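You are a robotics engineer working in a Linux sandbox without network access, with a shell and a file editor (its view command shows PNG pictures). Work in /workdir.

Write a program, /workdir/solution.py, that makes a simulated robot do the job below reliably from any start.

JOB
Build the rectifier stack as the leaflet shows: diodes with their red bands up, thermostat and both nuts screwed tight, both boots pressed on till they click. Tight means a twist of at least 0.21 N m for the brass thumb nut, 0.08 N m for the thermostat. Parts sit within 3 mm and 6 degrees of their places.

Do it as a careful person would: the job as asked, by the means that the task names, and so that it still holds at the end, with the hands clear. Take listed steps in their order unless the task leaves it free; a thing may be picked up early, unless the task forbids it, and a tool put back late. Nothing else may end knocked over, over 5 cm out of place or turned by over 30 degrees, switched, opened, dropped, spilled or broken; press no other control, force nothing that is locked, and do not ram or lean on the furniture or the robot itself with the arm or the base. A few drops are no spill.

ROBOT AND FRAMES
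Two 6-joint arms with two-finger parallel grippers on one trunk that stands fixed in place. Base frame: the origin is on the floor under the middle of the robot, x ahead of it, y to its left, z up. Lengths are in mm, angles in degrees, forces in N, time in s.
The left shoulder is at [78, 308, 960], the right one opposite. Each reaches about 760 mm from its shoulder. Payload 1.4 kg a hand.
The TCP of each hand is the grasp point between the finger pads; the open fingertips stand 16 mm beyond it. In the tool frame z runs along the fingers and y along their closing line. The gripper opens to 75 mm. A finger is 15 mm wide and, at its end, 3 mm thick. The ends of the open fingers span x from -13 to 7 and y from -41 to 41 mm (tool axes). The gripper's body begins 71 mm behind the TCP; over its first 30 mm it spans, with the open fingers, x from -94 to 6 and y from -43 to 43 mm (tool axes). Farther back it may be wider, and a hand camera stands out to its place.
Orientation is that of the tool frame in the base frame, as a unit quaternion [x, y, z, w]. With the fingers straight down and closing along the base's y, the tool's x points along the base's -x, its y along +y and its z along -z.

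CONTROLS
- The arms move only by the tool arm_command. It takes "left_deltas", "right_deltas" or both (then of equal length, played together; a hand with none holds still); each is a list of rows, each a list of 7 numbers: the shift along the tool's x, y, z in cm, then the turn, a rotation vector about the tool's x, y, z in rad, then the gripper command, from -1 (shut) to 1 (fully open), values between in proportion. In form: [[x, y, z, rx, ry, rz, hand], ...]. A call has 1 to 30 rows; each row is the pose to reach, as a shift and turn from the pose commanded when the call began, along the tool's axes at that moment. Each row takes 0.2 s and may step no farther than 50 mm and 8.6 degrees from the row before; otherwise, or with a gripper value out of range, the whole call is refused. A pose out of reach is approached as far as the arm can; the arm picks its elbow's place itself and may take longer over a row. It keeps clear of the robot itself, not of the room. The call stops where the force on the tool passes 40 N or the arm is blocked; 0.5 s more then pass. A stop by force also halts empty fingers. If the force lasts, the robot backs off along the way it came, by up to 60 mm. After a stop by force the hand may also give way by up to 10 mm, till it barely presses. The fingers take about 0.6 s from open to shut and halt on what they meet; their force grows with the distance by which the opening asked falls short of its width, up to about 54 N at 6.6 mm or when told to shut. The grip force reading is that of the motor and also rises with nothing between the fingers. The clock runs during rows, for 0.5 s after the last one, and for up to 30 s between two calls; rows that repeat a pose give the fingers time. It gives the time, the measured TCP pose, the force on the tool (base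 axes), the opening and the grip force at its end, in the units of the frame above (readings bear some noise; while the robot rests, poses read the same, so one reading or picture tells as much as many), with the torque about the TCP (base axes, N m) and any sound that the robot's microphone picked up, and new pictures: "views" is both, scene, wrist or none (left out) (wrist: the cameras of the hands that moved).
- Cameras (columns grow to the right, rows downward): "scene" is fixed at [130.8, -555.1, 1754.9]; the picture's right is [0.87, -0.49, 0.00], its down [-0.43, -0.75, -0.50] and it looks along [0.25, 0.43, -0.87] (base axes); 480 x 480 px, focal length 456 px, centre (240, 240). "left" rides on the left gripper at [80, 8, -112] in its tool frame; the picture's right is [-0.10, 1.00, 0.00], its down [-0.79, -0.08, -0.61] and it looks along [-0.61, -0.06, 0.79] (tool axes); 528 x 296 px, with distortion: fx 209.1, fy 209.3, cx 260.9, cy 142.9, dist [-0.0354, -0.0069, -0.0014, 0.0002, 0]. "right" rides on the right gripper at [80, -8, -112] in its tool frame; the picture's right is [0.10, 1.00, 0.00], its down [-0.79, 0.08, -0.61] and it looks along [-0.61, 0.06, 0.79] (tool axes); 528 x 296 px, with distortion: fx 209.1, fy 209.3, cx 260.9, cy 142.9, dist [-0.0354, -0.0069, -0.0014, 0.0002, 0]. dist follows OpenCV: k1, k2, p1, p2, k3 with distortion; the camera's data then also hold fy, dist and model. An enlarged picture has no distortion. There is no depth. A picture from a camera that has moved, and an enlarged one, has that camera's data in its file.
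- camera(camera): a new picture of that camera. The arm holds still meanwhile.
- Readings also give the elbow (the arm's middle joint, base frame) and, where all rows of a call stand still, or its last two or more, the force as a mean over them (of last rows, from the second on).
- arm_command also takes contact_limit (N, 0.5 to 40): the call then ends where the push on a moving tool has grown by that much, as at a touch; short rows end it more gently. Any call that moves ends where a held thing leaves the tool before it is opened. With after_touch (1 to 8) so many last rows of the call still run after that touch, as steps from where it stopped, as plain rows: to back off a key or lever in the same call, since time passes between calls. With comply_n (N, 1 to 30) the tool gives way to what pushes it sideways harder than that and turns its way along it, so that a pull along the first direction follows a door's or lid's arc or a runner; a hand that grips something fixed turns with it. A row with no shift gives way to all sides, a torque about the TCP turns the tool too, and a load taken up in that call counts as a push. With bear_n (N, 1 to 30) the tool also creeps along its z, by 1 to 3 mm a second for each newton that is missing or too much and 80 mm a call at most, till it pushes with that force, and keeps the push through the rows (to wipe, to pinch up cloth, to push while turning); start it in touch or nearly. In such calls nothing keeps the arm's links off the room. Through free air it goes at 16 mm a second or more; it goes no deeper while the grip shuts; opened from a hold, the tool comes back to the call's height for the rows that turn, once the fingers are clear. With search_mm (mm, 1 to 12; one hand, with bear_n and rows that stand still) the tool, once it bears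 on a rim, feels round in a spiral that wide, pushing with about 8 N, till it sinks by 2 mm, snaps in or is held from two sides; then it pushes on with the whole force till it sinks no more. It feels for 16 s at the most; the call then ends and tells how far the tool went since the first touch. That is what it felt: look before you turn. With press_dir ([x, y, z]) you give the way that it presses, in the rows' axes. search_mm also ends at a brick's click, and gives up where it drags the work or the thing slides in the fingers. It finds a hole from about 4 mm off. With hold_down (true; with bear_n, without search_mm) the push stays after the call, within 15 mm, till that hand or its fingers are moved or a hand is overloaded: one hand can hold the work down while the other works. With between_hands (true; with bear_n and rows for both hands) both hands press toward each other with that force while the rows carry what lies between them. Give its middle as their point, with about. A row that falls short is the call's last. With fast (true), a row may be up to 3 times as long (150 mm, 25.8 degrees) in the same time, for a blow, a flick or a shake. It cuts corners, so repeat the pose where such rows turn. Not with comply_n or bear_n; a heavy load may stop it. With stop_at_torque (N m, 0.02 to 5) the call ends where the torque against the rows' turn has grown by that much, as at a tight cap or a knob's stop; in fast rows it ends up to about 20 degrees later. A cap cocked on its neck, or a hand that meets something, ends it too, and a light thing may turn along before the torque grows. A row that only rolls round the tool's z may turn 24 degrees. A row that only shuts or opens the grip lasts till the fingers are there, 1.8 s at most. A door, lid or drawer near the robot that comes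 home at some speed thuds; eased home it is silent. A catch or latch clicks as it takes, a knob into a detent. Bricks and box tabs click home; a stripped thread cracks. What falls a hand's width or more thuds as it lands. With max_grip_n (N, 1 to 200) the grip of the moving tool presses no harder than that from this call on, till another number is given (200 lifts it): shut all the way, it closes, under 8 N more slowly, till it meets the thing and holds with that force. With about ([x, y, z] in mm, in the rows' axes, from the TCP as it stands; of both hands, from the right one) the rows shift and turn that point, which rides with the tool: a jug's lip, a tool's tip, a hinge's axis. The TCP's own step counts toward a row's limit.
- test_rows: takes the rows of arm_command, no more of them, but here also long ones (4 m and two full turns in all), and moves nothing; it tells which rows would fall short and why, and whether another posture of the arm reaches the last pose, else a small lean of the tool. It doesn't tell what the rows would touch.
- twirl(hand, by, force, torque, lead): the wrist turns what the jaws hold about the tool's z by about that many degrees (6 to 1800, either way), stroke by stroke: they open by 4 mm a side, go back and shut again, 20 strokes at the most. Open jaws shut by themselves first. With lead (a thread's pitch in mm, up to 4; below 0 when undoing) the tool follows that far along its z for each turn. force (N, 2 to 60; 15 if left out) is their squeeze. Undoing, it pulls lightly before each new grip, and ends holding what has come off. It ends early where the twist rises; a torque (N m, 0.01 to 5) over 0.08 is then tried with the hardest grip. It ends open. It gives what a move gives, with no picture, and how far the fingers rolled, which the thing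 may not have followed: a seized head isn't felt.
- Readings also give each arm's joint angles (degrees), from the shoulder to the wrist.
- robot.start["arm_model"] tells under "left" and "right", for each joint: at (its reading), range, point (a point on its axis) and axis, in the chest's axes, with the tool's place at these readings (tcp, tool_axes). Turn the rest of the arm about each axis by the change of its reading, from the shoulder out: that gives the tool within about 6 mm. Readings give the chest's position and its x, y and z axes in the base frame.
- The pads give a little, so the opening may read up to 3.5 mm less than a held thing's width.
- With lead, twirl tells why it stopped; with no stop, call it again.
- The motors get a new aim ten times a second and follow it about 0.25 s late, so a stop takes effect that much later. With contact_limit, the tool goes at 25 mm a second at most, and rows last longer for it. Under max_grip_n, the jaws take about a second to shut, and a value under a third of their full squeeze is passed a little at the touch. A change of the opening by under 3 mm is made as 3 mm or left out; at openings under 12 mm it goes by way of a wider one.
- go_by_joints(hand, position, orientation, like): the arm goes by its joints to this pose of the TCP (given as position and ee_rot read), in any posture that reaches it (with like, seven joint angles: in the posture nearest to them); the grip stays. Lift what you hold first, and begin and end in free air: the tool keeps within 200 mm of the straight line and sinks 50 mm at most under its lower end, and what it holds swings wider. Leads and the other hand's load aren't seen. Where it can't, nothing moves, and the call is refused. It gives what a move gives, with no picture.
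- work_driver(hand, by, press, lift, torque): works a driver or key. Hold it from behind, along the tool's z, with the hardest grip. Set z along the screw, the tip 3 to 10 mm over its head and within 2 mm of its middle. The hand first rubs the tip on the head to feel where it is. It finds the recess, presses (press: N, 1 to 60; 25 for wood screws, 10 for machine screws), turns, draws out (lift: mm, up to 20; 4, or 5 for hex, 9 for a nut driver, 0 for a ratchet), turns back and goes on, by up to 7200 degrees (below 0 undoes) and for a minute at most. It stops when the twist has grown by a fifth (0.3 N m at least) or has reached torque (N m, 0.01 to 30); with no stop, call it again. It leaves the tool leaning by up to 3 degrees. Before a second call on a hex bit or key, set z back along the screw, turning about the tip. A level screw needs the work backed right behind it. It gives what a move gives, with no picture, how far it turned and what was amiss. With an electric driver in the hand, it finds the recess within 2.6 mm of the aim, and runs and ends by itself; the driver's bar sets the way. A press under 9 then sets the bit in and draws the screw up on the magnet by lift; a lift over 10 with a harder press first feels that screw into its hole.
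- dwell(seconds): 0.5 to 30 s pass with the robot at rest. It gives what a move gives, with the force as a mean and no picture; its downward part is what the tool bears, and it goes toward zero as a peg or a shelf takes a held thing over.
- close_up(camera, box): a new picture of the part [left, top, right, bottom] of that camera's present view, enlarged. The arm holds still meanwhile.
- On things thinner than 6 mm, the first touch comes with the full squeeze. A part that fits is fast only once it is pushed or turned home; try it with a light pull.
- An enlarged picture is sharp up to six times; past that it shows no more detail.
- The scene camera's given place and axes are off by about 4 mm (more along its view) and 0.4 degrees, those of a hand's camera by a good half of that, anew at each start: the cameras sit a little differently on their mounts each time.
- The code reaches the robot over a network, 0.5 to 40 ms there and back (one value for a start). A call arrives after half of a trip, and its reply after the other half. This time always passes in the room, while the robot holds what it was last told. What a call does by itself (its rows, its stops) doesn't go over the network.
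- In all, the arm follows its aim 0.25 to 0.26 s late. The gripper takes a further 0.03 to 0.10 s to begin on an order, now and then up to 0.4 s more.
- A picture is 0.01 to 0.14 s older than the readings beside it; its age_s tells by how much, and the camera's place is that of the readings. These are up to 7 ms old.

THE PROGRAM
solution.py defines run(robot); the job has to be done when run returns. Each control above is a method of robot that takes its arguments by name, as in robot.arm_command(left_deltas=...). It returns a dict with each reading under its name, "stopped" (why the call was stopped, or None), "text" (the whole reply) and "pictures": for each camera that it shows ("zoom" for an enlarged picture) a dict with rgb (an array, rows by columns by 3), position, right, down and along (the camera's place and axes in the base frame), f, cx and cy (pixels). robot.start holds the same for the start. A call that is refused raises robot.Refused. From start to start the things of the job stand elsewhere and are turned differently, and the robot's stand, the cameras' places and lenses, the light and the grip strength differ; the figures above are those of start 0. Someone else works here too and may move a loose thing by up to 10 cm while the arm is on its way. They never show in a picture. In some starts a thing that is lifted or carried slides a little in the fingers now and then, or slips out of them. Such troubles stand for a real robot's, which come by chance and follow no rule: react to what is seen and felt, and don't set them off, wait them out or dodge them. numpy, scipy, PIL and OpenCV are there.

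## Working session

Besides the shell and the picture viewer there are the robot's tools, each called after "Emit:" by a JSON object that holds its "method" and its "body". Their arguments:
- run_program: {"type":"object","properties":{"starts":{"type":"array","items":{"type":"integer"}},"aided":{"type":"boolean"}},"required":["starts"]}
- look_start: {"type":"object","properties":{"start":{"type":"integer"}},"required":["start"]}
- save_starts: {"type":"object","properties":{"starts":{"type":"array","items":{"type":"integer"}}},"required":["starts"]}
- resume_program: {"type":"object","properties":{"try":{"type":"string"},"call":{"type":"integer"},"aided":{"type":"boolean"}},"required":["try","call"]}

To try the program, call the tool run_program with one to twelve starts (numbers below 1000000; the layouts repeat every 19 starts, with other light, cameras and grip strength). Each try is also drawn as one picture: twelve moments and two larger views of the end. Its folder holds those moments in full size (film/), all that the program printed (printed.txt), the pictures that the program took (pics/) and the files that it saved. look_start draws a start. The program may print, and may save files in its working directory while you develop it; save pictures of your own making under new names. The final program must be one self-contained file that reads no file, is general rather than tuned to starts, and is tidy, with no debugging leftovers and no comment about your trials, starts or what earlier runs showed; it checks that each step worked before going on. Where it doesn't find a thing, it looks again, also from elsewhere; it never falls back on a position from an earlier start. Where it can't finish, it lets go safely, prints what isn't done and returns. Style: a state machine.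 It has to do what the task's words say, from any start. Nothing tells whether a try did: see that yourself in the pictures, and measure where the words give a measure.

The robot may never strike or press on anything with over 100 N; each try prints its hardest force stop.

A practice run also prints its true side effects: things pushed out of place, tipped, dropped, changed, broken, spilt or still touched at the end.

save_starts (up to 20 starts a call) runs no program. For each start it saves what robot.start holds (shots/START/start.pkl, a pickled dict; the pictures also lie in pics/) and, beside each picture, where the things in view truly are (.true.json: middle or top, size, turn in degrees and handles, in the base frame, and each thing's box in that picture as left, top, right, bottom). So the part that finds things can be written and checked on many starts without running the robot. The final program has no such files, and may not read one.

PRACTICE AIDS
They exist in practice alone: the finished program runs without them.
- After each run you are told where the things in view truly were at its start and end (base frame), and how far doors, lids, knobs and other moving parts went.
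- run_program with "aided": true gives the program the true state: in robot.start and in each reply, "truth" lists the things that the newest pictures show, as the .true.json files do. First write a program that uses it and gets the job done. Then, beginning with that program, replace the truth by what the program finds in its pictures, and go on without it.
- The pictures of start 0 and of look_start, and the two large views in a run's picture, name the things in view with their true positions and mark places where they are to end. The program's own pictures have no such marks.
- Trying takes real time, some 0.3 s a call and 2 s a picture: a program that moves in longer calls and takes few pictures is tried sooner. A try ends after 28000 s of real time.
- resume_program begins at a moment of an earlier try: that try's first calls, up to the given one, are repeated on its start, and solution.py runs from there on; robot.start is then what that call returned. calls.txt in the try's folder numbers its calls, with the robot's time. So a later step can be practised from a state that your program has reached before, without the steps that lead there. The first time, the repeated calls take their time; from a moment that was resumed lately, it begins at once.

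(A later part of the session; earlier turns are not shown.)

Emit:
{"method": "run_program", "body": {"starts": [0,1,2,3,4,5,6,7,8,9]}}

```text
start 0: the program crashed; ended at 11 s after 10 calls; force stops 0; side effects: none; picture: runs/007_start0/film.png
truly, at the start (base frame, mm): lower heat sink middle [509.0, 70.0, 785.0], turned -99.0 degrees; lower bus bar middle [552.0, 395.0, 752.0], turned -90.0 degrees; upper bus bar middle [527.0, -205.0, 748.0], turned 154.0 degrees; diode locator middle [681.0, 70.0, 745.0], turned -82.0 degrees; disc diode middle [420.0, 355.0, 740.0], turned -126.0 degrees; disc diode middle [347.0, 439.0, 740.0], turned 25.0 degrees; disc diode middle [352.0, 165.0, 740.0], turned -121.0 degrees; upper heat sink middle [767.0, 454.0, 748.0], turned 18.0 degrees; stud sleeve middle [405.0, -368.0, 748.0], turned 154.0 degrees; insulating collar middle [358.0, 25.0, 734.0], turned -57.0 degrees; thrust washer middle [539.0, -370.0, 743.0], turned -89.0 degrees; stud sleeve middle [257.0, -198.0, 748.0], turned -51.0 degrees; insulating collar middle [473.0, -398.0, 734.0], turned -167.0 degrees; thrust washer middle [591.0, -369.0, 743.0], turned -89.0 degrees; blue terminal boot middle [333.0, 511.0, 739.0], turned -55.0 degrees; red terminal boot middle [341.0, 361.0, 739.0], turned 105.0 degrees
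truly, at the end (base frame, mm): lower heat sink middle [509.0, 70.0, 785.0], turned -99.0 degrees; lower bus bar middle [552.0, 395.0, 752.0], turned -90.0 degrees; upper bus bar middle [527.0, -205.0, 748.0], turned 154.0 degrees; diode locator middle [681.0, 70.0, 745.0], turned -82.0 degrees; disc diode middle [420.0, 355.0, 740.0], turned -126.0 degrees; disc diode middle [347.0, 439.0, 740.0], turned 25.0 degrees; disc diode middle [352.0, 165.0, 740.0], turned -121.0 degrees; upper heat sink middle [767.0, 454.0, 748.0], turned 18.0 degrees; stud sleeve middle [405.0, -368.0, 748.0], turned 154.0 degrees; insulating collar middle [358.0, 25.0, 734.0], turned -57.0 degrees; thrust washer middle [539.0, -370.0, 743.0], turned -89.0 degrees; stud sleeve middle [257.0, -198.0, 748.0], turned -51.0 degrees; insulating collar middle [473.0, -398.0, 734.0], turned -167.0 degrees; thrust washer middle [591.0, -369.0, 743.0], turned -89.0 degrees; blue terminal boot middle [333.0, 511.0, 739.0], turned -55.0 degrees; red terminal boot middle [341.0, 361.0, 739.0], turned 105.0 degrees
Traceback (most recent call last):
  File "solution.py", line 197, in run
    jmove(R,h,cyl(h,az*s,440,1030,12)); R.call('close_up',camera=h,box=[68,0,460,219])
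    ~~~~~^^^^^^^^^^^^^^^^^^^^^^^^^^^^^
  File "solution.py", line 175, in jmove
    assert (q1>JOINT_LOW).all() and (q1<JOINT_HIGH).all(), np.degrees(q1)
            ^^^^^^^^^^^^
TypeError: '<' not supported between instances of 'float' and 'NoneType'

start 1: the program crashed; ended at 11 s after 10 calls; force stops 0; side effects: none; picture: runs/007_start1/film.png
truly, at the start (base frame, mm): lower heat sink middle [347.0, 195.0, 785.0], turned 175.0 degrees; lower bus bar middle [520.0, 504.0, 752.0], turned -87.0 degrees; upper bus bar middle [331.0, -137.0, 748.0], turned -38.0 degrees; diode locator middle [625.0, 187.0, 745.0], turned -79.0 degrees; disc diode middle [364.0, 412.0, 740.0], turned 164.0 degrees; disc diode middle [272.0, 367.0, 740.0], turned 179.0 degrees; disc diode middle [408.0, 324.0, 740.0], turned 15.0 degrees; upper heat sink middle [639.0, 446.0, 748.0], turned -90.0 degrees; stud sleeve middle [516.0, 195.0, 748.0], turned 16.0 degrees; insulating collar middle [535.0, 150.0, 734.0], turned -128.0 degrees; thrust washer middle [481.0, -330.0, 743.0], turned -79.0 degrees; stud sleeve middle [733.0, -80.0, 748.0], turned 69.0 degrees; insulating collar middle [584.0, -17.0, 734.0], turned 176.0 degrees; thrust washer middle [532.0, -320.0, 743.0], turned -79.0 degrees; blue terminal boot middle [336.0, 486.0, 739.0], turned -162.0 degrees; red terminal boot middle [332.0, 549.0, 739.0], turned 108.0 degrees
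truly, at the end (base frame, mm): lower heat sink middle [347.0, 195.0, 785.0], turned 175.0 degrees; lower bus bar middle [520.0, 504.0, 752.0], turned -87.0 degrees; upper bus bar middle [331.0, -137.0, 748.0], turned -38.0 degrees; diode locator middle [625.0, 187.0, 745.0], turned -79.0 degrees; disc diode middle [364.0, 412.0, 740.0], turned 164.0 degrees; disc diode middle [272.0, 367.0, 740.0], turned 179.0 degrees; disc diode middle [408.0, 324.0, 740.0], turned 15.0 degrees; upper heat sink middle [639.0, 446.0, 748.0], turned -90.0 degrees; stud sleeve middle [516.0, 195.0, 748.0], turned 16.0 degrees; insulating collar middle [535.0, 150.0, 734.0], turned -128.0 degrees; thrust washer middle [481.0, -330.0, 743.0], turned -79.0 degrees; stud sleeve middle [733.0, -80.0, 748.0], turned 69.0 degrees; insulating collar middle [584.0, -17.0, 734.0], turned 176.0 degrees; thrust washer middle [532.0, -320.0, 743.0], turned -79.0 degrees; blue terminal boot middle [336.0, 486.0, 739.0], turned -162.0 degrees; red terminal boot middle [332.0, 549.0, 739.0], turned 108.0 degrees
Traceback (most recent call last):
  File "solution.py", line 197, in run
    jmove(R,h,cyl(h,az*s,440,1030,12)); R.call('close_up',camera=h,box=[68,0,460,219])
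    ~~~~~^^^^^^^^^^^^^^^^^^^^^^^^^^^^^
  File "solution.py", line 175, in jmove
    assert (q1>JOINT_LOW).all() and (q1<JOINT_HIGH).all(), np.degrees(q1)
            ^^^^^^^^^^^^
TypeError: '<' not supported between instances of 'float' and 'NoneType'

start 2: the program crashed; ended at 11 s after 10 calls; force stops 0; side effects: none; picture: runs/007_start2/film.png
truly, at the start (base frame, mm): lower heat sink middle [387.0, -81.0, 785.0], turned 3.0 degrees; lower bus bar middle [538.0, 231.0, 752.0], turned -87.0 degrees; upper bus bar middle [374.0, -385.0, 747.0], turned 165.0 degrees; diode locator middle [657.0, -60.0, 745.0], turned -77.0 degrees; disc diode middle [506.0, 402.0, 740.0], turned 152.0 degrees; disc diode middle [311.0, 178.0, 740.0], turned 143.0 degrees; disc diode middle [237.0, 316.0, 740.0], turned 146.0 degrees; upper heat sink middle [757.0, 346.0, 748.0], turned -82.0 degrees; stud sleeve middle [447.0, -249.0, 748.0], turned -160.0 degrees; insulating collar middle [635.0, -599.0, 734.0], turned 177.0 degrees; thrust washer middle [531.0, -564.0, 743.0], turned -70.0 degrees; stud sleeve middle [636.0, -284.0, 748.0], turned -71.0 degrees; insulating collar middle [441.0, -567.0, 734.0], turned 84.0 degrees; thrust washer middle [579.0, -546.0, 743.0], turned -70.0 degrees; blue terminal boot middle [407.0, 268.0, 739.0], turned -32.0 degrees; red terminal boot middle [632.0, 105.0, 739.0], turned 98.0 degrees
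truly, at the end (base frame, mm): lower heat sink middle [387.0, -81.0, 785.0], turned 3.0 degrees; lower bus bar middle [538.0, 231.0, 752.0], turned -87.0 degrees; upper bus bar middle [374.0, -385.0, 747.0], turned 165.0 degrees; diode locator middle [657.0, -60.0, 745.0], turned -77.0 degrees; disc diode middle [506.0, 402.0, 740.0], turned 152.0 degrees; disc diode middle [311.0, 178.0, 740.0], turned 143.0 degrees; disc diode middle [237.0, 316.0, 740.0], turned 146.0 degrees; upper heat sink middle [757.0, 346.0, 748.0], turned -82.0 degrees; stud sleeve middle [447.0, -249.0, 748.0], turned -160.0 degrees; insulating collar middle [635.0, -599.0, 734.0], turned 177.0 degrees; thrust washer middle [531.0, -564.0, 743.0], turned -70.0 degrees; stud sleeve middle [636.0, -284.0, 748.0], turned -71.0 degrees; insulating collar middle [441.0, -567.0, 734.0], turned 84.0 degrees; thrust washer middle [579.0, -546.0, 743.0], turned -70.0 degrees; blue terminal boot middle [407.0, 268.0, 739.0], turned -32.0 degrees; red terminal boot middle [632.0, 105.0, 739.0], turned 98.0 degrees
Traceback (most recent call last):
  File "solution.py", line 197, in run
    jmove(R,h,cyl(h,az*s,440,1030,12)); R.call('close_up',camera=h,box=[68,0,460,219])
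    ~~~~~^^^^^^^^^^^^^^^^^^^^^^^^^^^^^
  File "solution.py", line 175, in jmove
    assert (q1>JOINT_LOW).all() and (q1<JOINT_HIGH).all(), np.degrees(q1)
            ^^^^^^^^^^^^
TypeError: '<' not supported between instances of 'float' and 'NoneType'

start 3: the program crashed; ended at 12 s after 10 calls; force stops 0; side effects: none; picture: runs/007_start3/film.png
truly, at the start (base frame, mm): lower heat sink middle [545.0, 85.0, 785.0], turned -90.0 degrees; lower bus bar middle [591.0, 360.0, 752.0], turned 105.0 degrees; upper bus bar middle [644.0, -225.0, 749.0], turned 158.0 degrees; diode locator middle [724.0, 35.0, 745.0], turned -103.0 degrees; disc diode middle [398.0, 589.0, 740.0], turned 27.0 degrees; disc diode middle [357.0, 173.0, 740.0], turned 116.0 degrees; disc diode middle [386.0, 414.0, 740.0], turned -65.0 degrees; upper heat sink middle [731.0, 381.0, 748.0], turned -88.0 degrees; stud sleeve middle [340.0, -360.0, 748.0], turned 102.0 degrees; insulating collar middle [442.0, -186.0, 734.0], turned 3.0 degrees; thrust washer middle [565.0, -411.0, 743.0], turned -82.0 degrees; stud sleeve middle [646.0, 105.0, 748.0], turned 56.0 degrees; insulating collar middle [490.0, -71.0, 734.0], turned 131.0 degrees; thrust washer middle [616.0, -404.0, 743.0], turned -82.0 degrees; blue terminal boot middle [449.0, 501.0, 739.0], turned -75.0 degrees; red terminal boot middle [397.0, 237.0, 739.0], turned 96.0 degrees
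truly, at the end (base frame, mm): lower heat sink middle [545.0, 85.0, 785.0], turned -90.0 degrees; lower bus bar middle [591.0, 360.0, 752.0], turned 105.0 degrees; upper bus bar middle [644.0, -225.0, 749.0], turned 158.0 degrees; diode locator middle [724.0, 35.0, 745.0], turned -103.0 degrees; disc diode middle [398.0, 589.0, 740.0], turned 27.0 degrees; disc diode middle [357.0, 173.0, 740.0], turned 116.0 degrees; disc diode middle [386.0, 414.0, 740.0], turned -65.0 degrees; upper heat sink middle [731.0, 381.0, 748.0], turned -88.0 degrees; stud sleeve middle [340.0, -360.0, 748.0], turned 102.0 degrees; insulating collar middle [442.0, -186.0, 734.0], turned 3.0 degrees; thrust washer middle [565.0, -411.0, 743.0], turned -82.0 degrees; stud sleeve middle [646.0, 105.0, 748.0], turned 56.0 degrees; insulating collar middle [490.0, -71.0, 734.0], turned 131.0 degrees; thrust washer middle [616.0, -404.0, 743.0], turned -82.0 degrees; blue terminal boot middle [449.0, 501.0, 739.0], turned -75.0 degrees; red terminal boot middle [397.0, 237.0, 739.0], turned 96.0 degrees
Traceback (most recent call last):
  File "solution.py", line 197, in run
    jmove(R,h,cyl(h,az*s,440,1030,12)); R.call('close_up',camera=h,box=[68,0,460,219])
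    ~~~~~^^^^^^^^^^^^^^^^^^^^^^^^^^^^^
  File "solution.py", line 175, in jmove
    assert (q1>JOINT_LOW).all() and (q1<JOINT_HIGH).all(), np.degrees(q1)
            ^^^^^^^^^^^^
TypeError: '<' not supported between instances of 'float' and 'NoneType'

start 4: the program crashed; ended at 13 s after 10 calls; force stops 0; side effects: none; picture: runs/007_start4/film.png
truly, at the start (base frame, mm): lower heat sink middle [406.0, 220.0, 785.0], turned 114.0 degrees; lower bus bar middle [495.0, 500.0, 752.0], turned -92.0 degrees; upper bus bar middle [581.0, -158.0, 744.0], turned -17.0 degrees; diode locator middle [585.0, 216.0, 745.0], turned -80.0 degrees; disc diode middle [238.0, 655.0, 740.0], turned 171.0 degrees; disc diode middle [287.0, 566.0, 740.0], turned 129.0 degrees; disc diode middle [494.0, 679.0, 740.0], turned -67.0 degrees; upper heat sink middle [738.0, 589.0, 748.0], turned 137.0 degrees; stud sleeve middle [180.0, 52.0, 748.0], turned -116.0 degrees; insulating collar middle [529.0, 35.0, 734.0], turned -159.0 degrees; thrust washer middle [538.0, -317.0, 743.0], turned -59.0 degrees; stud sleeve middle [306.0, 29.0, 748.0], turned -86.0 degrees; insulating collar middle [399.0, -304.0, 734.0], turned 156.0 degrees; thrust washer middle [582.0, -290.0, 743.0], turned -59.0 degrees; blue terminal boot middle [195.0, 592.0, 739.0], turned 72.0 degrees; red terminal boot middle [609.0, 379.0, 739.0], turned -145.0 degrees
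truly, at the end (base frame, mm): lower heat sink middle [406.0, 220.0, 785.0], turned 114.0 degrees; lower bus bar middle [495.0, 500.0, 752.0], turned -92.0 degrees; upper bus bar middle [581.0, -158.0, 744.0], turned -17.0 degrees; diode locator middle [585.0, 216.0, 745.0], turned -80.0 degrees; disc diode middle [238.0, 655.0, 740.0], turned 171.0 degrees; disc diode middle [287.0, 566.0, 740.0], turned 129.0 degrees; disc diode middle [494.0, 679.0, 740.0], turned -67.0 degrees; upper heat sink middle [738.0, 589.0, 748.0], turned 137.0 degrees; stud sleeve middle [180.0, 52.0, 748.0], turned -116.0 degrees; insulating collar middle [529.0, 35.0, 734.0], turned -159.0 degrees; thrust washer middle [538.0, -317.0, 743.0], turned -59.0 degrees; stud sleeve middle [306.0, 29.0, 748.0], turned -86.0 degrees; insulating collar middle [399.0, -304.0, 734.0], turned 156.0 degrees; thrust washer middle [582.0, -290.0, 743.0], turned -59.0 degrees; blue terminal boot middle [195.0, 592.0, 739.0], turned 72.0 degrees; red terminal boot middle [609.0, 379.0, 739.0], turned -145.0 degrees
Traceback (most recent call last):
  File "solution.py", line 197, in run
    jmove(R,h,cyl(h,az*s,440,1030,12)); R.call('close_up',camera=h,box=[68,0,460,219])
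    ~~~~~^^^^^^^^^^^^^^^^^^^^^^^^^^^^^
  File "solution.py", line 175, in jmove
    assert (q1>JOINT_LOW).all() and (q1<JOINT_HIGH).all(), np.degrees(q1)
            ^^^^^^^^^^^^
TypeError: '<' not supported between instances of 'float' and 'NoneType'

start 5: the program crashed; ended at 11 s after 10 calls; force stops 0; side effects: none; picture: runs/007_start5/film.png
truly, at the start (base frame, mm): lower heat sink middle [343.0, -157.0, 785.0], turned -172.0 degrees; lower bus bar middle [529.0, 224.0, 752.0], turned -91.0 degrees; upper bus bar middle [425.0, -628.0, 740.0], turned -175.0 degrees; diode locator middle [544.0, -132.0, 745.0], turned -76.0 degrees; disc diode middle [509.0, 391.0, 740.0], turned -173.0 degrees; disc diode middle [447.0, -27.0, 740.0], turned -86.0 degrees; disc diode middle [221.0, 363.0, 740.0], turned -142.0 degrees; upper heat sink middle [637.0, 128.0, 748.0], turned 89.0 degrees; stud sleeve middle [594.0, -349.0, 748.0], turned -25.0 degrees; insulating collar middle [612.0, -530.0, 734.0], turned -45.0 degrees; thrust washer middle [476.0, -583.0, 743.0], turned -64.0 degrees; stud sleeve middle [367.0, -381.0, 748.0], turned 18.0 degrees; insulating collar middle [386.0, -334.0, 734.0], turned 111.0 degrees; thrust washer middle [523.0, -561.0, 743.0], turned -64.0 degrees; blue terminal boot middle [180.0, 32.0, 739.0], turned -105.0 degrees; red terminal boot middle [253.0, 148.0, 739.0], turned 44.0 degrees
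truly, at the end (base frame, mm): lower heat sink middle [343.0, -157.0, 785.0], turned -172.0 degrees; lower bus bar middle [529.0, 224.0, 752.0], turned -91.0 degrees; upper bus bar middle [425.0, -628.0, 740.0], turned -175.0 degrees; diode locator middle [544.0, -132.0, 745.0], turned -76.0 degrees; disc diode middle [509.0, 391.0, 740.0], turned -173.0 degrees; disc diode middle [447.0, -27.0, 740.0], turned -86.0 degrees; disc diode middle [221.0, 363.0, 740.0], turned -142.0 degrees; upper heat sink middle [637.0, 128.0, 748.0], turned 89.0 degrees; stud sleeve middle [594.0, -349.0, 748.0], turned -25.0 degrees; insulating collar middle [612.0, -530.0, 734.0], turned -45.0 degrees; thrust washer middle [476.0, -583.0, 743.0], turned -64.0 degrees; stud sleeve middle [367.0, -381.0, 748.0], turned 18.0 degrees; insulating collar middle [386.0, -334.0, 734.0], turned 111.0 degrees; thrust washer middle [523.0, -561.0, 743.0], turned -64.0 degrees; blue terminal boot middle [180.0, 32.0, 739.0], turned -105.0 degrees; red terminal boot middle [253.0, 148.0, 739.0], turned 44.0 degrees
Traceback (most recent call last):
  File "solution.py", line 197, in run
    jmove(R,h,cyl(h,az*s,440,1030,12)); R.call('close_up',camera=h,box=[68,0,460,219])
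    ~~~~~^^^^^^^^^^^^^^^^^^^^^^^^^^^^^
  File "solution.py", line 175, in jmove
    assert (q1>JOINT_LOW).all() and (q1<JOINT_HIGH).all(), np.degrees(q1)
            ^^^^^^^^^^^^
TypeError: '<' not supported between instances of 'float' and 'NoneType'

start 6: the program crashed; ended at 11 s after 10 calls; force stops 0; side effects: none; picture: runs/007_start6/film.png
truly, at the start (base frame, mm): lower heat sink middle [575.0, 157.0, 785.0], turned 91.0 degrees; lower bus bar middle [613.0, 437.0, 752.0], turned -85.0 degrees; upper bus bar middle [399.0, -175.0, 740.0], turned 81.0 degrees; diode locator middle [710.0, 147.0, 745.0], turned -87.0 degrees; disc diode middle [331.0, 290.0, 740.0], turned -56.0 degrees; disc diode middle [419.0, 351.0, 740.0], turned -91.0 degrees; disc diode middle [313.0, 598.0, 740.0], turned 60.0 degrees; upper heat sink middle [735.0, 443.0, 748.0], turned -90.0 degrees; stud sleeve middle [474.0, 170.0, 748.0], turned -161.0 degrees; insulating collar middle [656.0, -6.0, 734.0], turned 113.0 degrees; thrust washer middle [539.0, -308.0, 743.0], turned -101.0 degrees; stud sleeve middle [783.0, -276.0, 748.0], turned 130.0 degrees; insulating collar middle [410.0, 123.0, 734.0], turned 8.0 degrees; thrust washer middle [590.0, -318.0, 743.0], turned -101.0 degrees; blue terminal boot middle [649.0, 591.0, 739.0], turned -141.0 degrees; red terminal boot middle [426.0, 554.0, 739.0], turned 90.0 degrees
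truly, at the end (base frame, mm): lower heat sink middle [575.0, 157.0, 785.0], turned 91.0 degrees; lower bus bar middle [613.0, 437.0, 752.0], turned -85.0 degrees; upper bus bar middle [399.0, -175.0, 740.0], turned 81.0 degrees; diode locator middle [710.0, 147.0, 745.0], turned -87.0 degrees; disc diode middle [331.0, 290.0, 740.0], turned -56.0 degrees; disc diode middle [419.0, 351.0, 740.0], turned -91.0 degrees; disc diode middle [313.0, 598.0, 740.0], turned 60.0 degrees; upper heat sink middle [735.0, 443.0, 748.0], turned -90.0 degrees; stud sleeve middle [474.0, 170.0, 748.0], turned -161.0 degrees; insulating collar middle [656.0, -6.0, 734.0], turned 113.0 degrees; thrust washer middle [539.0, -308.0, 743.0], turned -101.0 degrees; stud sleeve middle [783.0, -276.0, 748.0], turned 130.0 degrees; insulating collar middle [410.0, 123.0, 734.0], turned 8.0 degrees; thrust washer middle [590.0, -318.0, 743.0], turned -101.0 degrees; blue terminal boot middle [649.0, 591.0, 739.0], turned -141.0 degrees; red terminal boot middle [426.0, 554.0, 739.0], turned 90.0 degrees
Traceback (most recent call last):
  File "solution.py", line 197, in run
    jmove(R,h,cyl(h,az*s,440,1030,12)); R.call('close_up',camera=h,box=[68,0,460,219])
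    ~~~~~^^^^^^^^^^^^^^^^^^^^^^^^^^^^^
  File "solution.py", line 175, in jmove
    assert (q1>JOINT_LOW).all() and (q1<JOINT_HIGH).all(), np.degrees(q1)
            ^^^^^^^^^^^^
TypeError: '<' not supported between instances of 'float' and 'NoneType'

start 7: the program crashed; ended at 12 s after 10 calls; force stops 0; side effects: none; picture: runs/007_start7/film.png
truly, at the start (base frame, mm): lower heat sink middle [495.0, 85.0, 785.0], turned -90.0 degrees; lower bus bar middle [563.0, 405.0, 752.0], turned -104.0 degrees; upper bus bar middle [555.0, -346.0, 747.0], turned -12.0 degrees; diode locator middle [675.0, 63.0, 745.0], turned -89.0 degrees; disc diode middle [293.0, 161.0, 740.0], turned -124.0 degrees; disc diode middle [603.0, 234.0, 740.0], turned -83.0 degrees; disc diode middle [376.0, 65.0, 740.0], turned -68.0 degrees; upper heat sink middle [736.0, 453.0, 748.0], turned 83.0 degrees; stud sleeve middle [585.0, -70.0, 748.0], turned 2.0 degrees; insulating collar middle [302.0, -52.0, 734.0], turned -158.0 degrees; thrust washer middle [438.0, -435.0, 743.0], turned -55.0 degrees; stud sleeve middle [252.0, -240.0, 748.0], turned -81.0 degrees; insulating collar middle [248.0, -19.0, 734.0], turned 77.0 degrees; thrust washer middle [481.0, -406.0, 743.0], turned -55.0 degrees; blue terminal boot middle [577.0, 575.0, 739.0], turned -145.0 degrees; red terminal boot middle [268.0, 411.0, 739.0], turned -177.0 degrees
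truly, at the end (base frame, mm): lower heat sink middle [495.0, 85.0, 785.0], turned -90.0 degrees; lower bus bar middle [563.0, 405.0, 752.0], turned -104.0 degrees; upper bus bar middle [555.0, -346.0, 747.0], turned -12.0 degrees; diode locator middle [675.0, 63.0, 745.0], turned -89.0 degrees; disc diode middle [293.0, 161.0, 740.0], turned -124.0 degrees; disc diode middle [603.0, 234.0, 740.0], turned -83.0 degrees; disc diode middle [376.0, 65.0, 740.0], turned -68.0 degrees; upper heat sink middle [736.0, 453.0, 748.0], turned 83.0 degrees; stud sleeve middle [585.0, -70.0, 748.0], turned 2.0 degrees; insulating collar middle [302.0, -52.0, 734.0], turned -158.0 degrees; thrust washer middle [438.0, -435.0, 743.0], turned -55.0 degrees; stud sleeve middle [252.0, -240.0, 748.0], turned -81.0 degrees; insulating collar middle [248.0, -19.0, 734.0], turned 77.0 degrees; thrust washer middle [481.0, -406.0, 743.0], turned -55.0 degrees; blue terminal boot middle [577.0, 575.0, 739.0], turned -145.0 degrees; red terminal boot middle [268.0, 411.0, 739.0], turned -177.0 degrees
Traceback (most recent call last):
  File "solution.py", line 197, in run
    jmove(R,h,cyl(h,az*s,440,1030,12)); R.call('close_up',camera=h,box=[68,0,460,219])
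    ~~~~~^^^^^^^^^^^^^^^^^^^^^^^^^^^^^
  File "solution.py", line 175, in jmove
    assert (q1>JOINT_LOW).all() and (q1<JOINT_HIGH).all(), np.degrees(q1)
            ^^^^^^^^^^^^
TypeError: '<' not supported between instances of 'float' and 'NoneType'

start 8: the program crashed; ended at 11 s after 10 calls; force stops 0; side effects: none; picture: runs/007_start8/film.png
truly, at the start (base frame, mm): lower heat sink middle [509.0, 96.0, 785.0], turned -92.0 degrees; lower bus bar middle [579.0, 435.0, 752.0], turned 86.0 degrees; upper bus bar middle [420.0, -129.0, 745.0], turned -7.0 degrees; diode locator middle [676.0, 76.0, 745.0], turned -94.0 degrees; disc diode middle [358.0, 384.0, 740.0], turned 31.0 degrees; disc diode middle [334.0, 457.0, 740.0], turned -89.0 degrees; disc diode middle [393.0, 291.0, 740.0], turned 159.0 degrees; upper heat sink middle [685.0, 435.0, 748.0], turned -90.0 degrees; stud sleeve middle [490.0, 277.0, 748.0], turned -1.0 degrees; insulating collar middle [359.0, 123.0, 734.0], turned 114.0 degrees; thrust washer middle [587.0, -310.0, 743.0], turned -81.0 degrees; stud sleeve middle [338.0, -312.0, 748.0], turned -157.0 degrees; insulating collar middle [649.0, -146.0, 734.0], turned -112.0 degrees; thrust washer middle [639.0, -302.0, 743.0], turned -81.0 degrees; blue terminal boot middle [452.0, 457.0, 739.0], turned -83.0 degrees; red terminal boot middle [334.0, 564.0, 739.0], turned -64.0 degrees
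truly, at the end (base frame, mm): lower heat sink middle [509.0, 96.0, 785.0], turned -92.0 degrees; lower bus bar middle [579.0, 435.0, 752.0], turned 86.0 degrees; upper bus bar middle [420.0, -129.0, 745.0], turned -7.0 degrees; diode locator middle [676.0, 76.0, 745.0], turned -94.0 degrees; disc diode middle [358.0, 384.0, 740.0], turned 31.0 degrees; disc diode middle [334.0, 457.0, 740.0], turned -89.0 degrees; disc diode middle [393.0, 291.0, 740.0], turned 159.0 degrees; upper heat sink middle [685.0, 435.0, 748.0], turned -90.0 degrees; stud sleeve middle [490.0, 277.0, 748.0], turned -1.0 degrees; insulating collar middle [359.0, 123.0, 734.0], turned 114.0 degrees; thrust washer middle [587.0, -310.0, 743.0], turned -81.0 degrees; stud sleeve middle [338.0, -312.0, 748.0], turned -157.0 degrees; insulating collar middle [649.0, -146.0, 734.0], turned -112.0 degrees; thrust washer middle [639.0, -302.0, 743.0], turned -81.0 degrees; blue terminal boot middle [452.0, 457.0, 739.0], turned -83.0 degrees; red terminal boot middle [334.0, 564.0, 739.0], turned -64.0 degrees
Traceback (most recent call last):
  File "solution.py", line 197, in run
    jmove(R,h,cyl(h,az*s,440,1030,12)); R.call('close_up',camera=h,box=[68,0,460,219])
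    ~~~~~^^^^^^^^^^^^^^^^^^^^^^^^^^^^^
  File "solution.py", line 175, in jmove
    assert (q1>JOINT_LOW).all() and (q1<JOINT_HIGH).all(), np.degrees(q1)
            ^^^^^^^^^^^^
TypeError: '<' not supported between instances of 'float' and 'NoneType'

start 9: the program crashed; ended at 11 s after 10 calls; force stops 0; side effects: none; picture: runs/007_start9/film.png
truly, at the start (base frame, mm): lower heat sink middle [524.0, 95.0, 785.0], turned -89.0 degrees; lower bus bar middle [486.0, 396.0, 752.0], turned -89.0 degrees; upper bus bar middle [574.0, -376.0, 749.0], turned -57.0 degrees; diode locator middle [648.0, 24.0, 745.0], turned -94.0 degrees; disc diode middle [660.0, 189.0, 740.0], turned -73.0 degrees; disc diode middle [344.0, 460.0, 740.0], turned -164.0 degrees; disc diode middle [377.0, 38.0, 740.0], turned -130.0 degrees; upper heat sink middle [786.0, 362.0, 748.0], turned -180.0 degrees; stud sleeve middle [452.0, -129.0, 748.0], turned -59.0 degrees; insulating collar middle [709.0, -296.0, 734.0], turned 13.0 degrees; thrust washer middle [475.0, -431.0, 743.0], turned -95.0 degrees; stud sleeve middle [269.0, -241.0, 748.0], turned 114.0 degrees; insulating collar middle [534.0, -174.0, 734.0], turned -102.0 degrees; thrust washer middle [527.0, -436.0, 743.0], turned -95.0 degrees; blue terminal boot middle [612.0, 503.0, 739.0], turned 178.0 degrees; red terminal boot middle [723.0, 424.0, 739.0], turned 10.0 degrees
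truly, at the end (base frame, mm): lower heat sink middle [524.0, 95.0, 785.0], turned -89.0 degrees; lower bus bar middle [486.0, 396.0, 752.0], turned -89.0 degrees; upper bus bar middle [574.0, -376.0, 749.0], turned -57.0 degrees; diode locator middle [648.0, 24.0, 745.0], turned -94.0 degrees; disc diode middle [660.0, 189.0, 740.0], turned -73.0 degrees; disc diode middle [344.0, 460.0, 740.0], turned -164.0 degrees; disc diode middle [377.0, 38.0, 740.0], turned -130.0 degrees; upper heat sink middle [786.0, 362.0, 748.0], turned -180.0 degrees; stud sleeve middle [452.0, -129.0, 748.0], turned -59.0 degrees; insulating collar middle [709.0, -296.0, 734.0], turned 13.0 degrees; thrust washer middle [475.0, -431.0, 743.0], turned -95.0 degrees; stud sleeve middle [269.0, -241.0, 748.0], turned 114.0 degrees; insulating collar middle [534.0, -174.0, 734.0], turned -102.0 degrees; thrust washer middle [527.0, -436.0, 743.0], turned -95.0 degrees; blue terminal boot middle [612.0, 503.0, 739.0], turned 178.0 degrees; red terminal boot middle [723.0, 424.0, 739.0], turned 10.0 degrees
Traceback (most recent call last):
  File "solution.py", line 197, in run
    jmove(R,h,cyl(h,az*s,440,1030,12)); R.call('close_up',camera=h,box=[68,0,460,219])
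    ~~~~~^^^^^^^^^^^^^^^^^^^^^^^^^^^^^
  File "solution.py", line 175, in jmove
    assert (q1>JOINT_LOW).all() and (q1<JOINT_HIGH).all(), np.degrees(q1)
            ^^^^^^^^^^^^
TypeError: '<' not supported between instances of 'float' and 'NoneType'
```

```bash
cd /workdir; ls; ls dev runs; cat dev/kin.py
```

```text
dev
pics
runs
shots
solution.py
start0
dev:
c1.py
c2.py
c3.py
c4.py
dv.py
e1.py
e2.py
e3.py
e4.py
exp_lib.py
fit.py
kin.py
kin0.py
m1.py
mk.sh
sheet.py
t_kin.py

runs:
002_start15
003_start0
004_start0
005_start12
005_start16
006_start17
007_start0
007_start1
007_start2
007_start3
007_start4
007_start5
007_start6
007_start7
007_start8
007_start9
import numpy as np
import cv2
from scipy.spatial.transform import Rotation

# ---------------------------------------------------------------- geometry

UP = np.array([0.0, 0.0, 1.0])


def unit(v):
    v = np.asarray(v, float)
    return v / np.linalg.norm(v)


def rot(vec):
    return Rotation.from_rotvec(vec).as_matrix()


def rotvec(R):
    return Rotation.from_matrix(R).as_rotvec()


def rot_z(a):
    c, s = np.cos(a), np.sin(a)
    return np.array([[c, -s, 0], [s, c, 0], [0, 0, 1.0]])


def rot_y(a):
    c, s = np.cos(a), np.sin(a)
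    return np.array([[c, 0, s], [0, 1.0, 0], [-s, 0, c]])


def rot_x(a):
    c, s = np.cos(a), np.sin(a)
    return np.array([[1.0, 0, 0], [0, c, -s], [0, s, c]])


def pose(R=None, p=(0, 0, 0)):
    T = np.eye(4)
    if R is not None:
        T[:3, :3] = R
    T[:3, 3] = p
    return T


def inv(T):
    return pose(T[:3, :3].T, -T[:3, :3].T @ T[:3, 3])


def apply(T, pts):
    return np.asarray(pts, float) @ T[:3, :3].T + T[:3, 3]


def shifted(T, d):
    return pose(T[:3, :3], T[:3, 3] + d)


def wrap(a):
    return (a + np.pi) % (2 * np.pi) - np.pi


DOWN = np.diag([-1.0, 1.0, -1.0])


def tool_rot(heading, lean=0.0, roll=0.0):
    """Fingers down, the camera looking along `heading`; `lean` tips the fingers that way."""
    return rot_z(heading) @ rot_y(-lean) @ rot_x(roll) @ DOWN


# -------------------------------------------------------------- kinematics

SIDE = {'left': 1.0, 'right': -1.0}
SHOULDER_Z = 960.0
UPPER_ARM = 264.0
FOREARM = float(np.hypot(245.0, 60.0))
FOREARM_BEND = float(np.arctan2(60.0, 245.0))
JOINT_LOW = np.radians([-148, -88, 2, -88, 2, -118])
JOINT_HIGH = np.radians([173, 118, 175, 88, 178, 118])
WRIST_IN_TOOL = np.array([-44.0, 0.0, -166.3])


def arm_base(hand):
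    return np.array([60.0, 300.0 * SIDE[hand], SHOULDER_Z])


def arm_chain(hand, q):
    """Joint points, joint axes and the tool's pose for six joint angles."""
    s = SIDE[hand]
    steps = (((0, 0, 0), rot_z(-s * q[0]), (0, 0, -s)),
             ((20, 0, 0), rot_y(q[1]), (0, 1, 0)),
             ((0, 0, 264), rot_y(q[2] - np.pi / 2), (0, 1, 0)),
             ((245, 0, 60), rot_y(q[3] - np.pi / 2), (0, 1, 0)),
             ((0, 0, -74), rot_x(s * (q[4] - np.pi / 2)), (s, 0, 0)),
             ((0, 0, -35.3), rot_z(s * q[5]), (0, 0, s)))
    R, p = np.eye(3), arm_base(hand)
    points, axes = [], []
    for offset, turn, axis in steps:
        p = p + R @ offset
        points.append(p)
        axes.append(R @ axis)
        R = R @ turn
    return np.array(points), np.array(axes), pose(R @ DOWN, p + R @ [-44.0, 0, -131.0])


def solve_arm(hand, T):
    """Joint angles (elbow up) for a tool pose, or None where the arm is too short."""
    s = SIDE[hand]
    wrist = apply(T, WRIST_IN_TOOL) - arm_base(hand)
    azimuth = np.arctan2(wrist[1], wrist[0])
    R = rot_z(-azimuth) @ T[:3, :3] @ DOWN
    pitch = np.arctan2(R[0, 2], R[2, 2])
    roll = -np.arcsin(np.clip(R[1, 2], -1, 1))
    spin = np.arctan2(R[1, 0], R[1, 1])
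    r = np.hypot(wrist[0], wrist[1]) - 20 + 74 * np.sin(pitch)
    z = wrist[2] + 74 * np.cos(pitch)
    d = np.hypot(r, z)
    if d > UPPER_ARM + FOREARM or d < 40:
        return None
    elbow = np.arccos((d * d - UPPER_ARM ** 2 - FOREARM ** 2) / (2 * UPPER_ARM * FOREARM))
    q2 = np.arctan2(r, z) - np.arctan2(FOREARM * np.sin(elbow), UPPER_ARM + FOREARM * np.cos(elbow))
    q3 = elbow + FOREARM_BEND
    q4 = pitch - q2 - q3 + np.pi
    return np.array([-s * azimuth, q2, q3, q4, np.pi / 2 + s * roll, s * spin])
```

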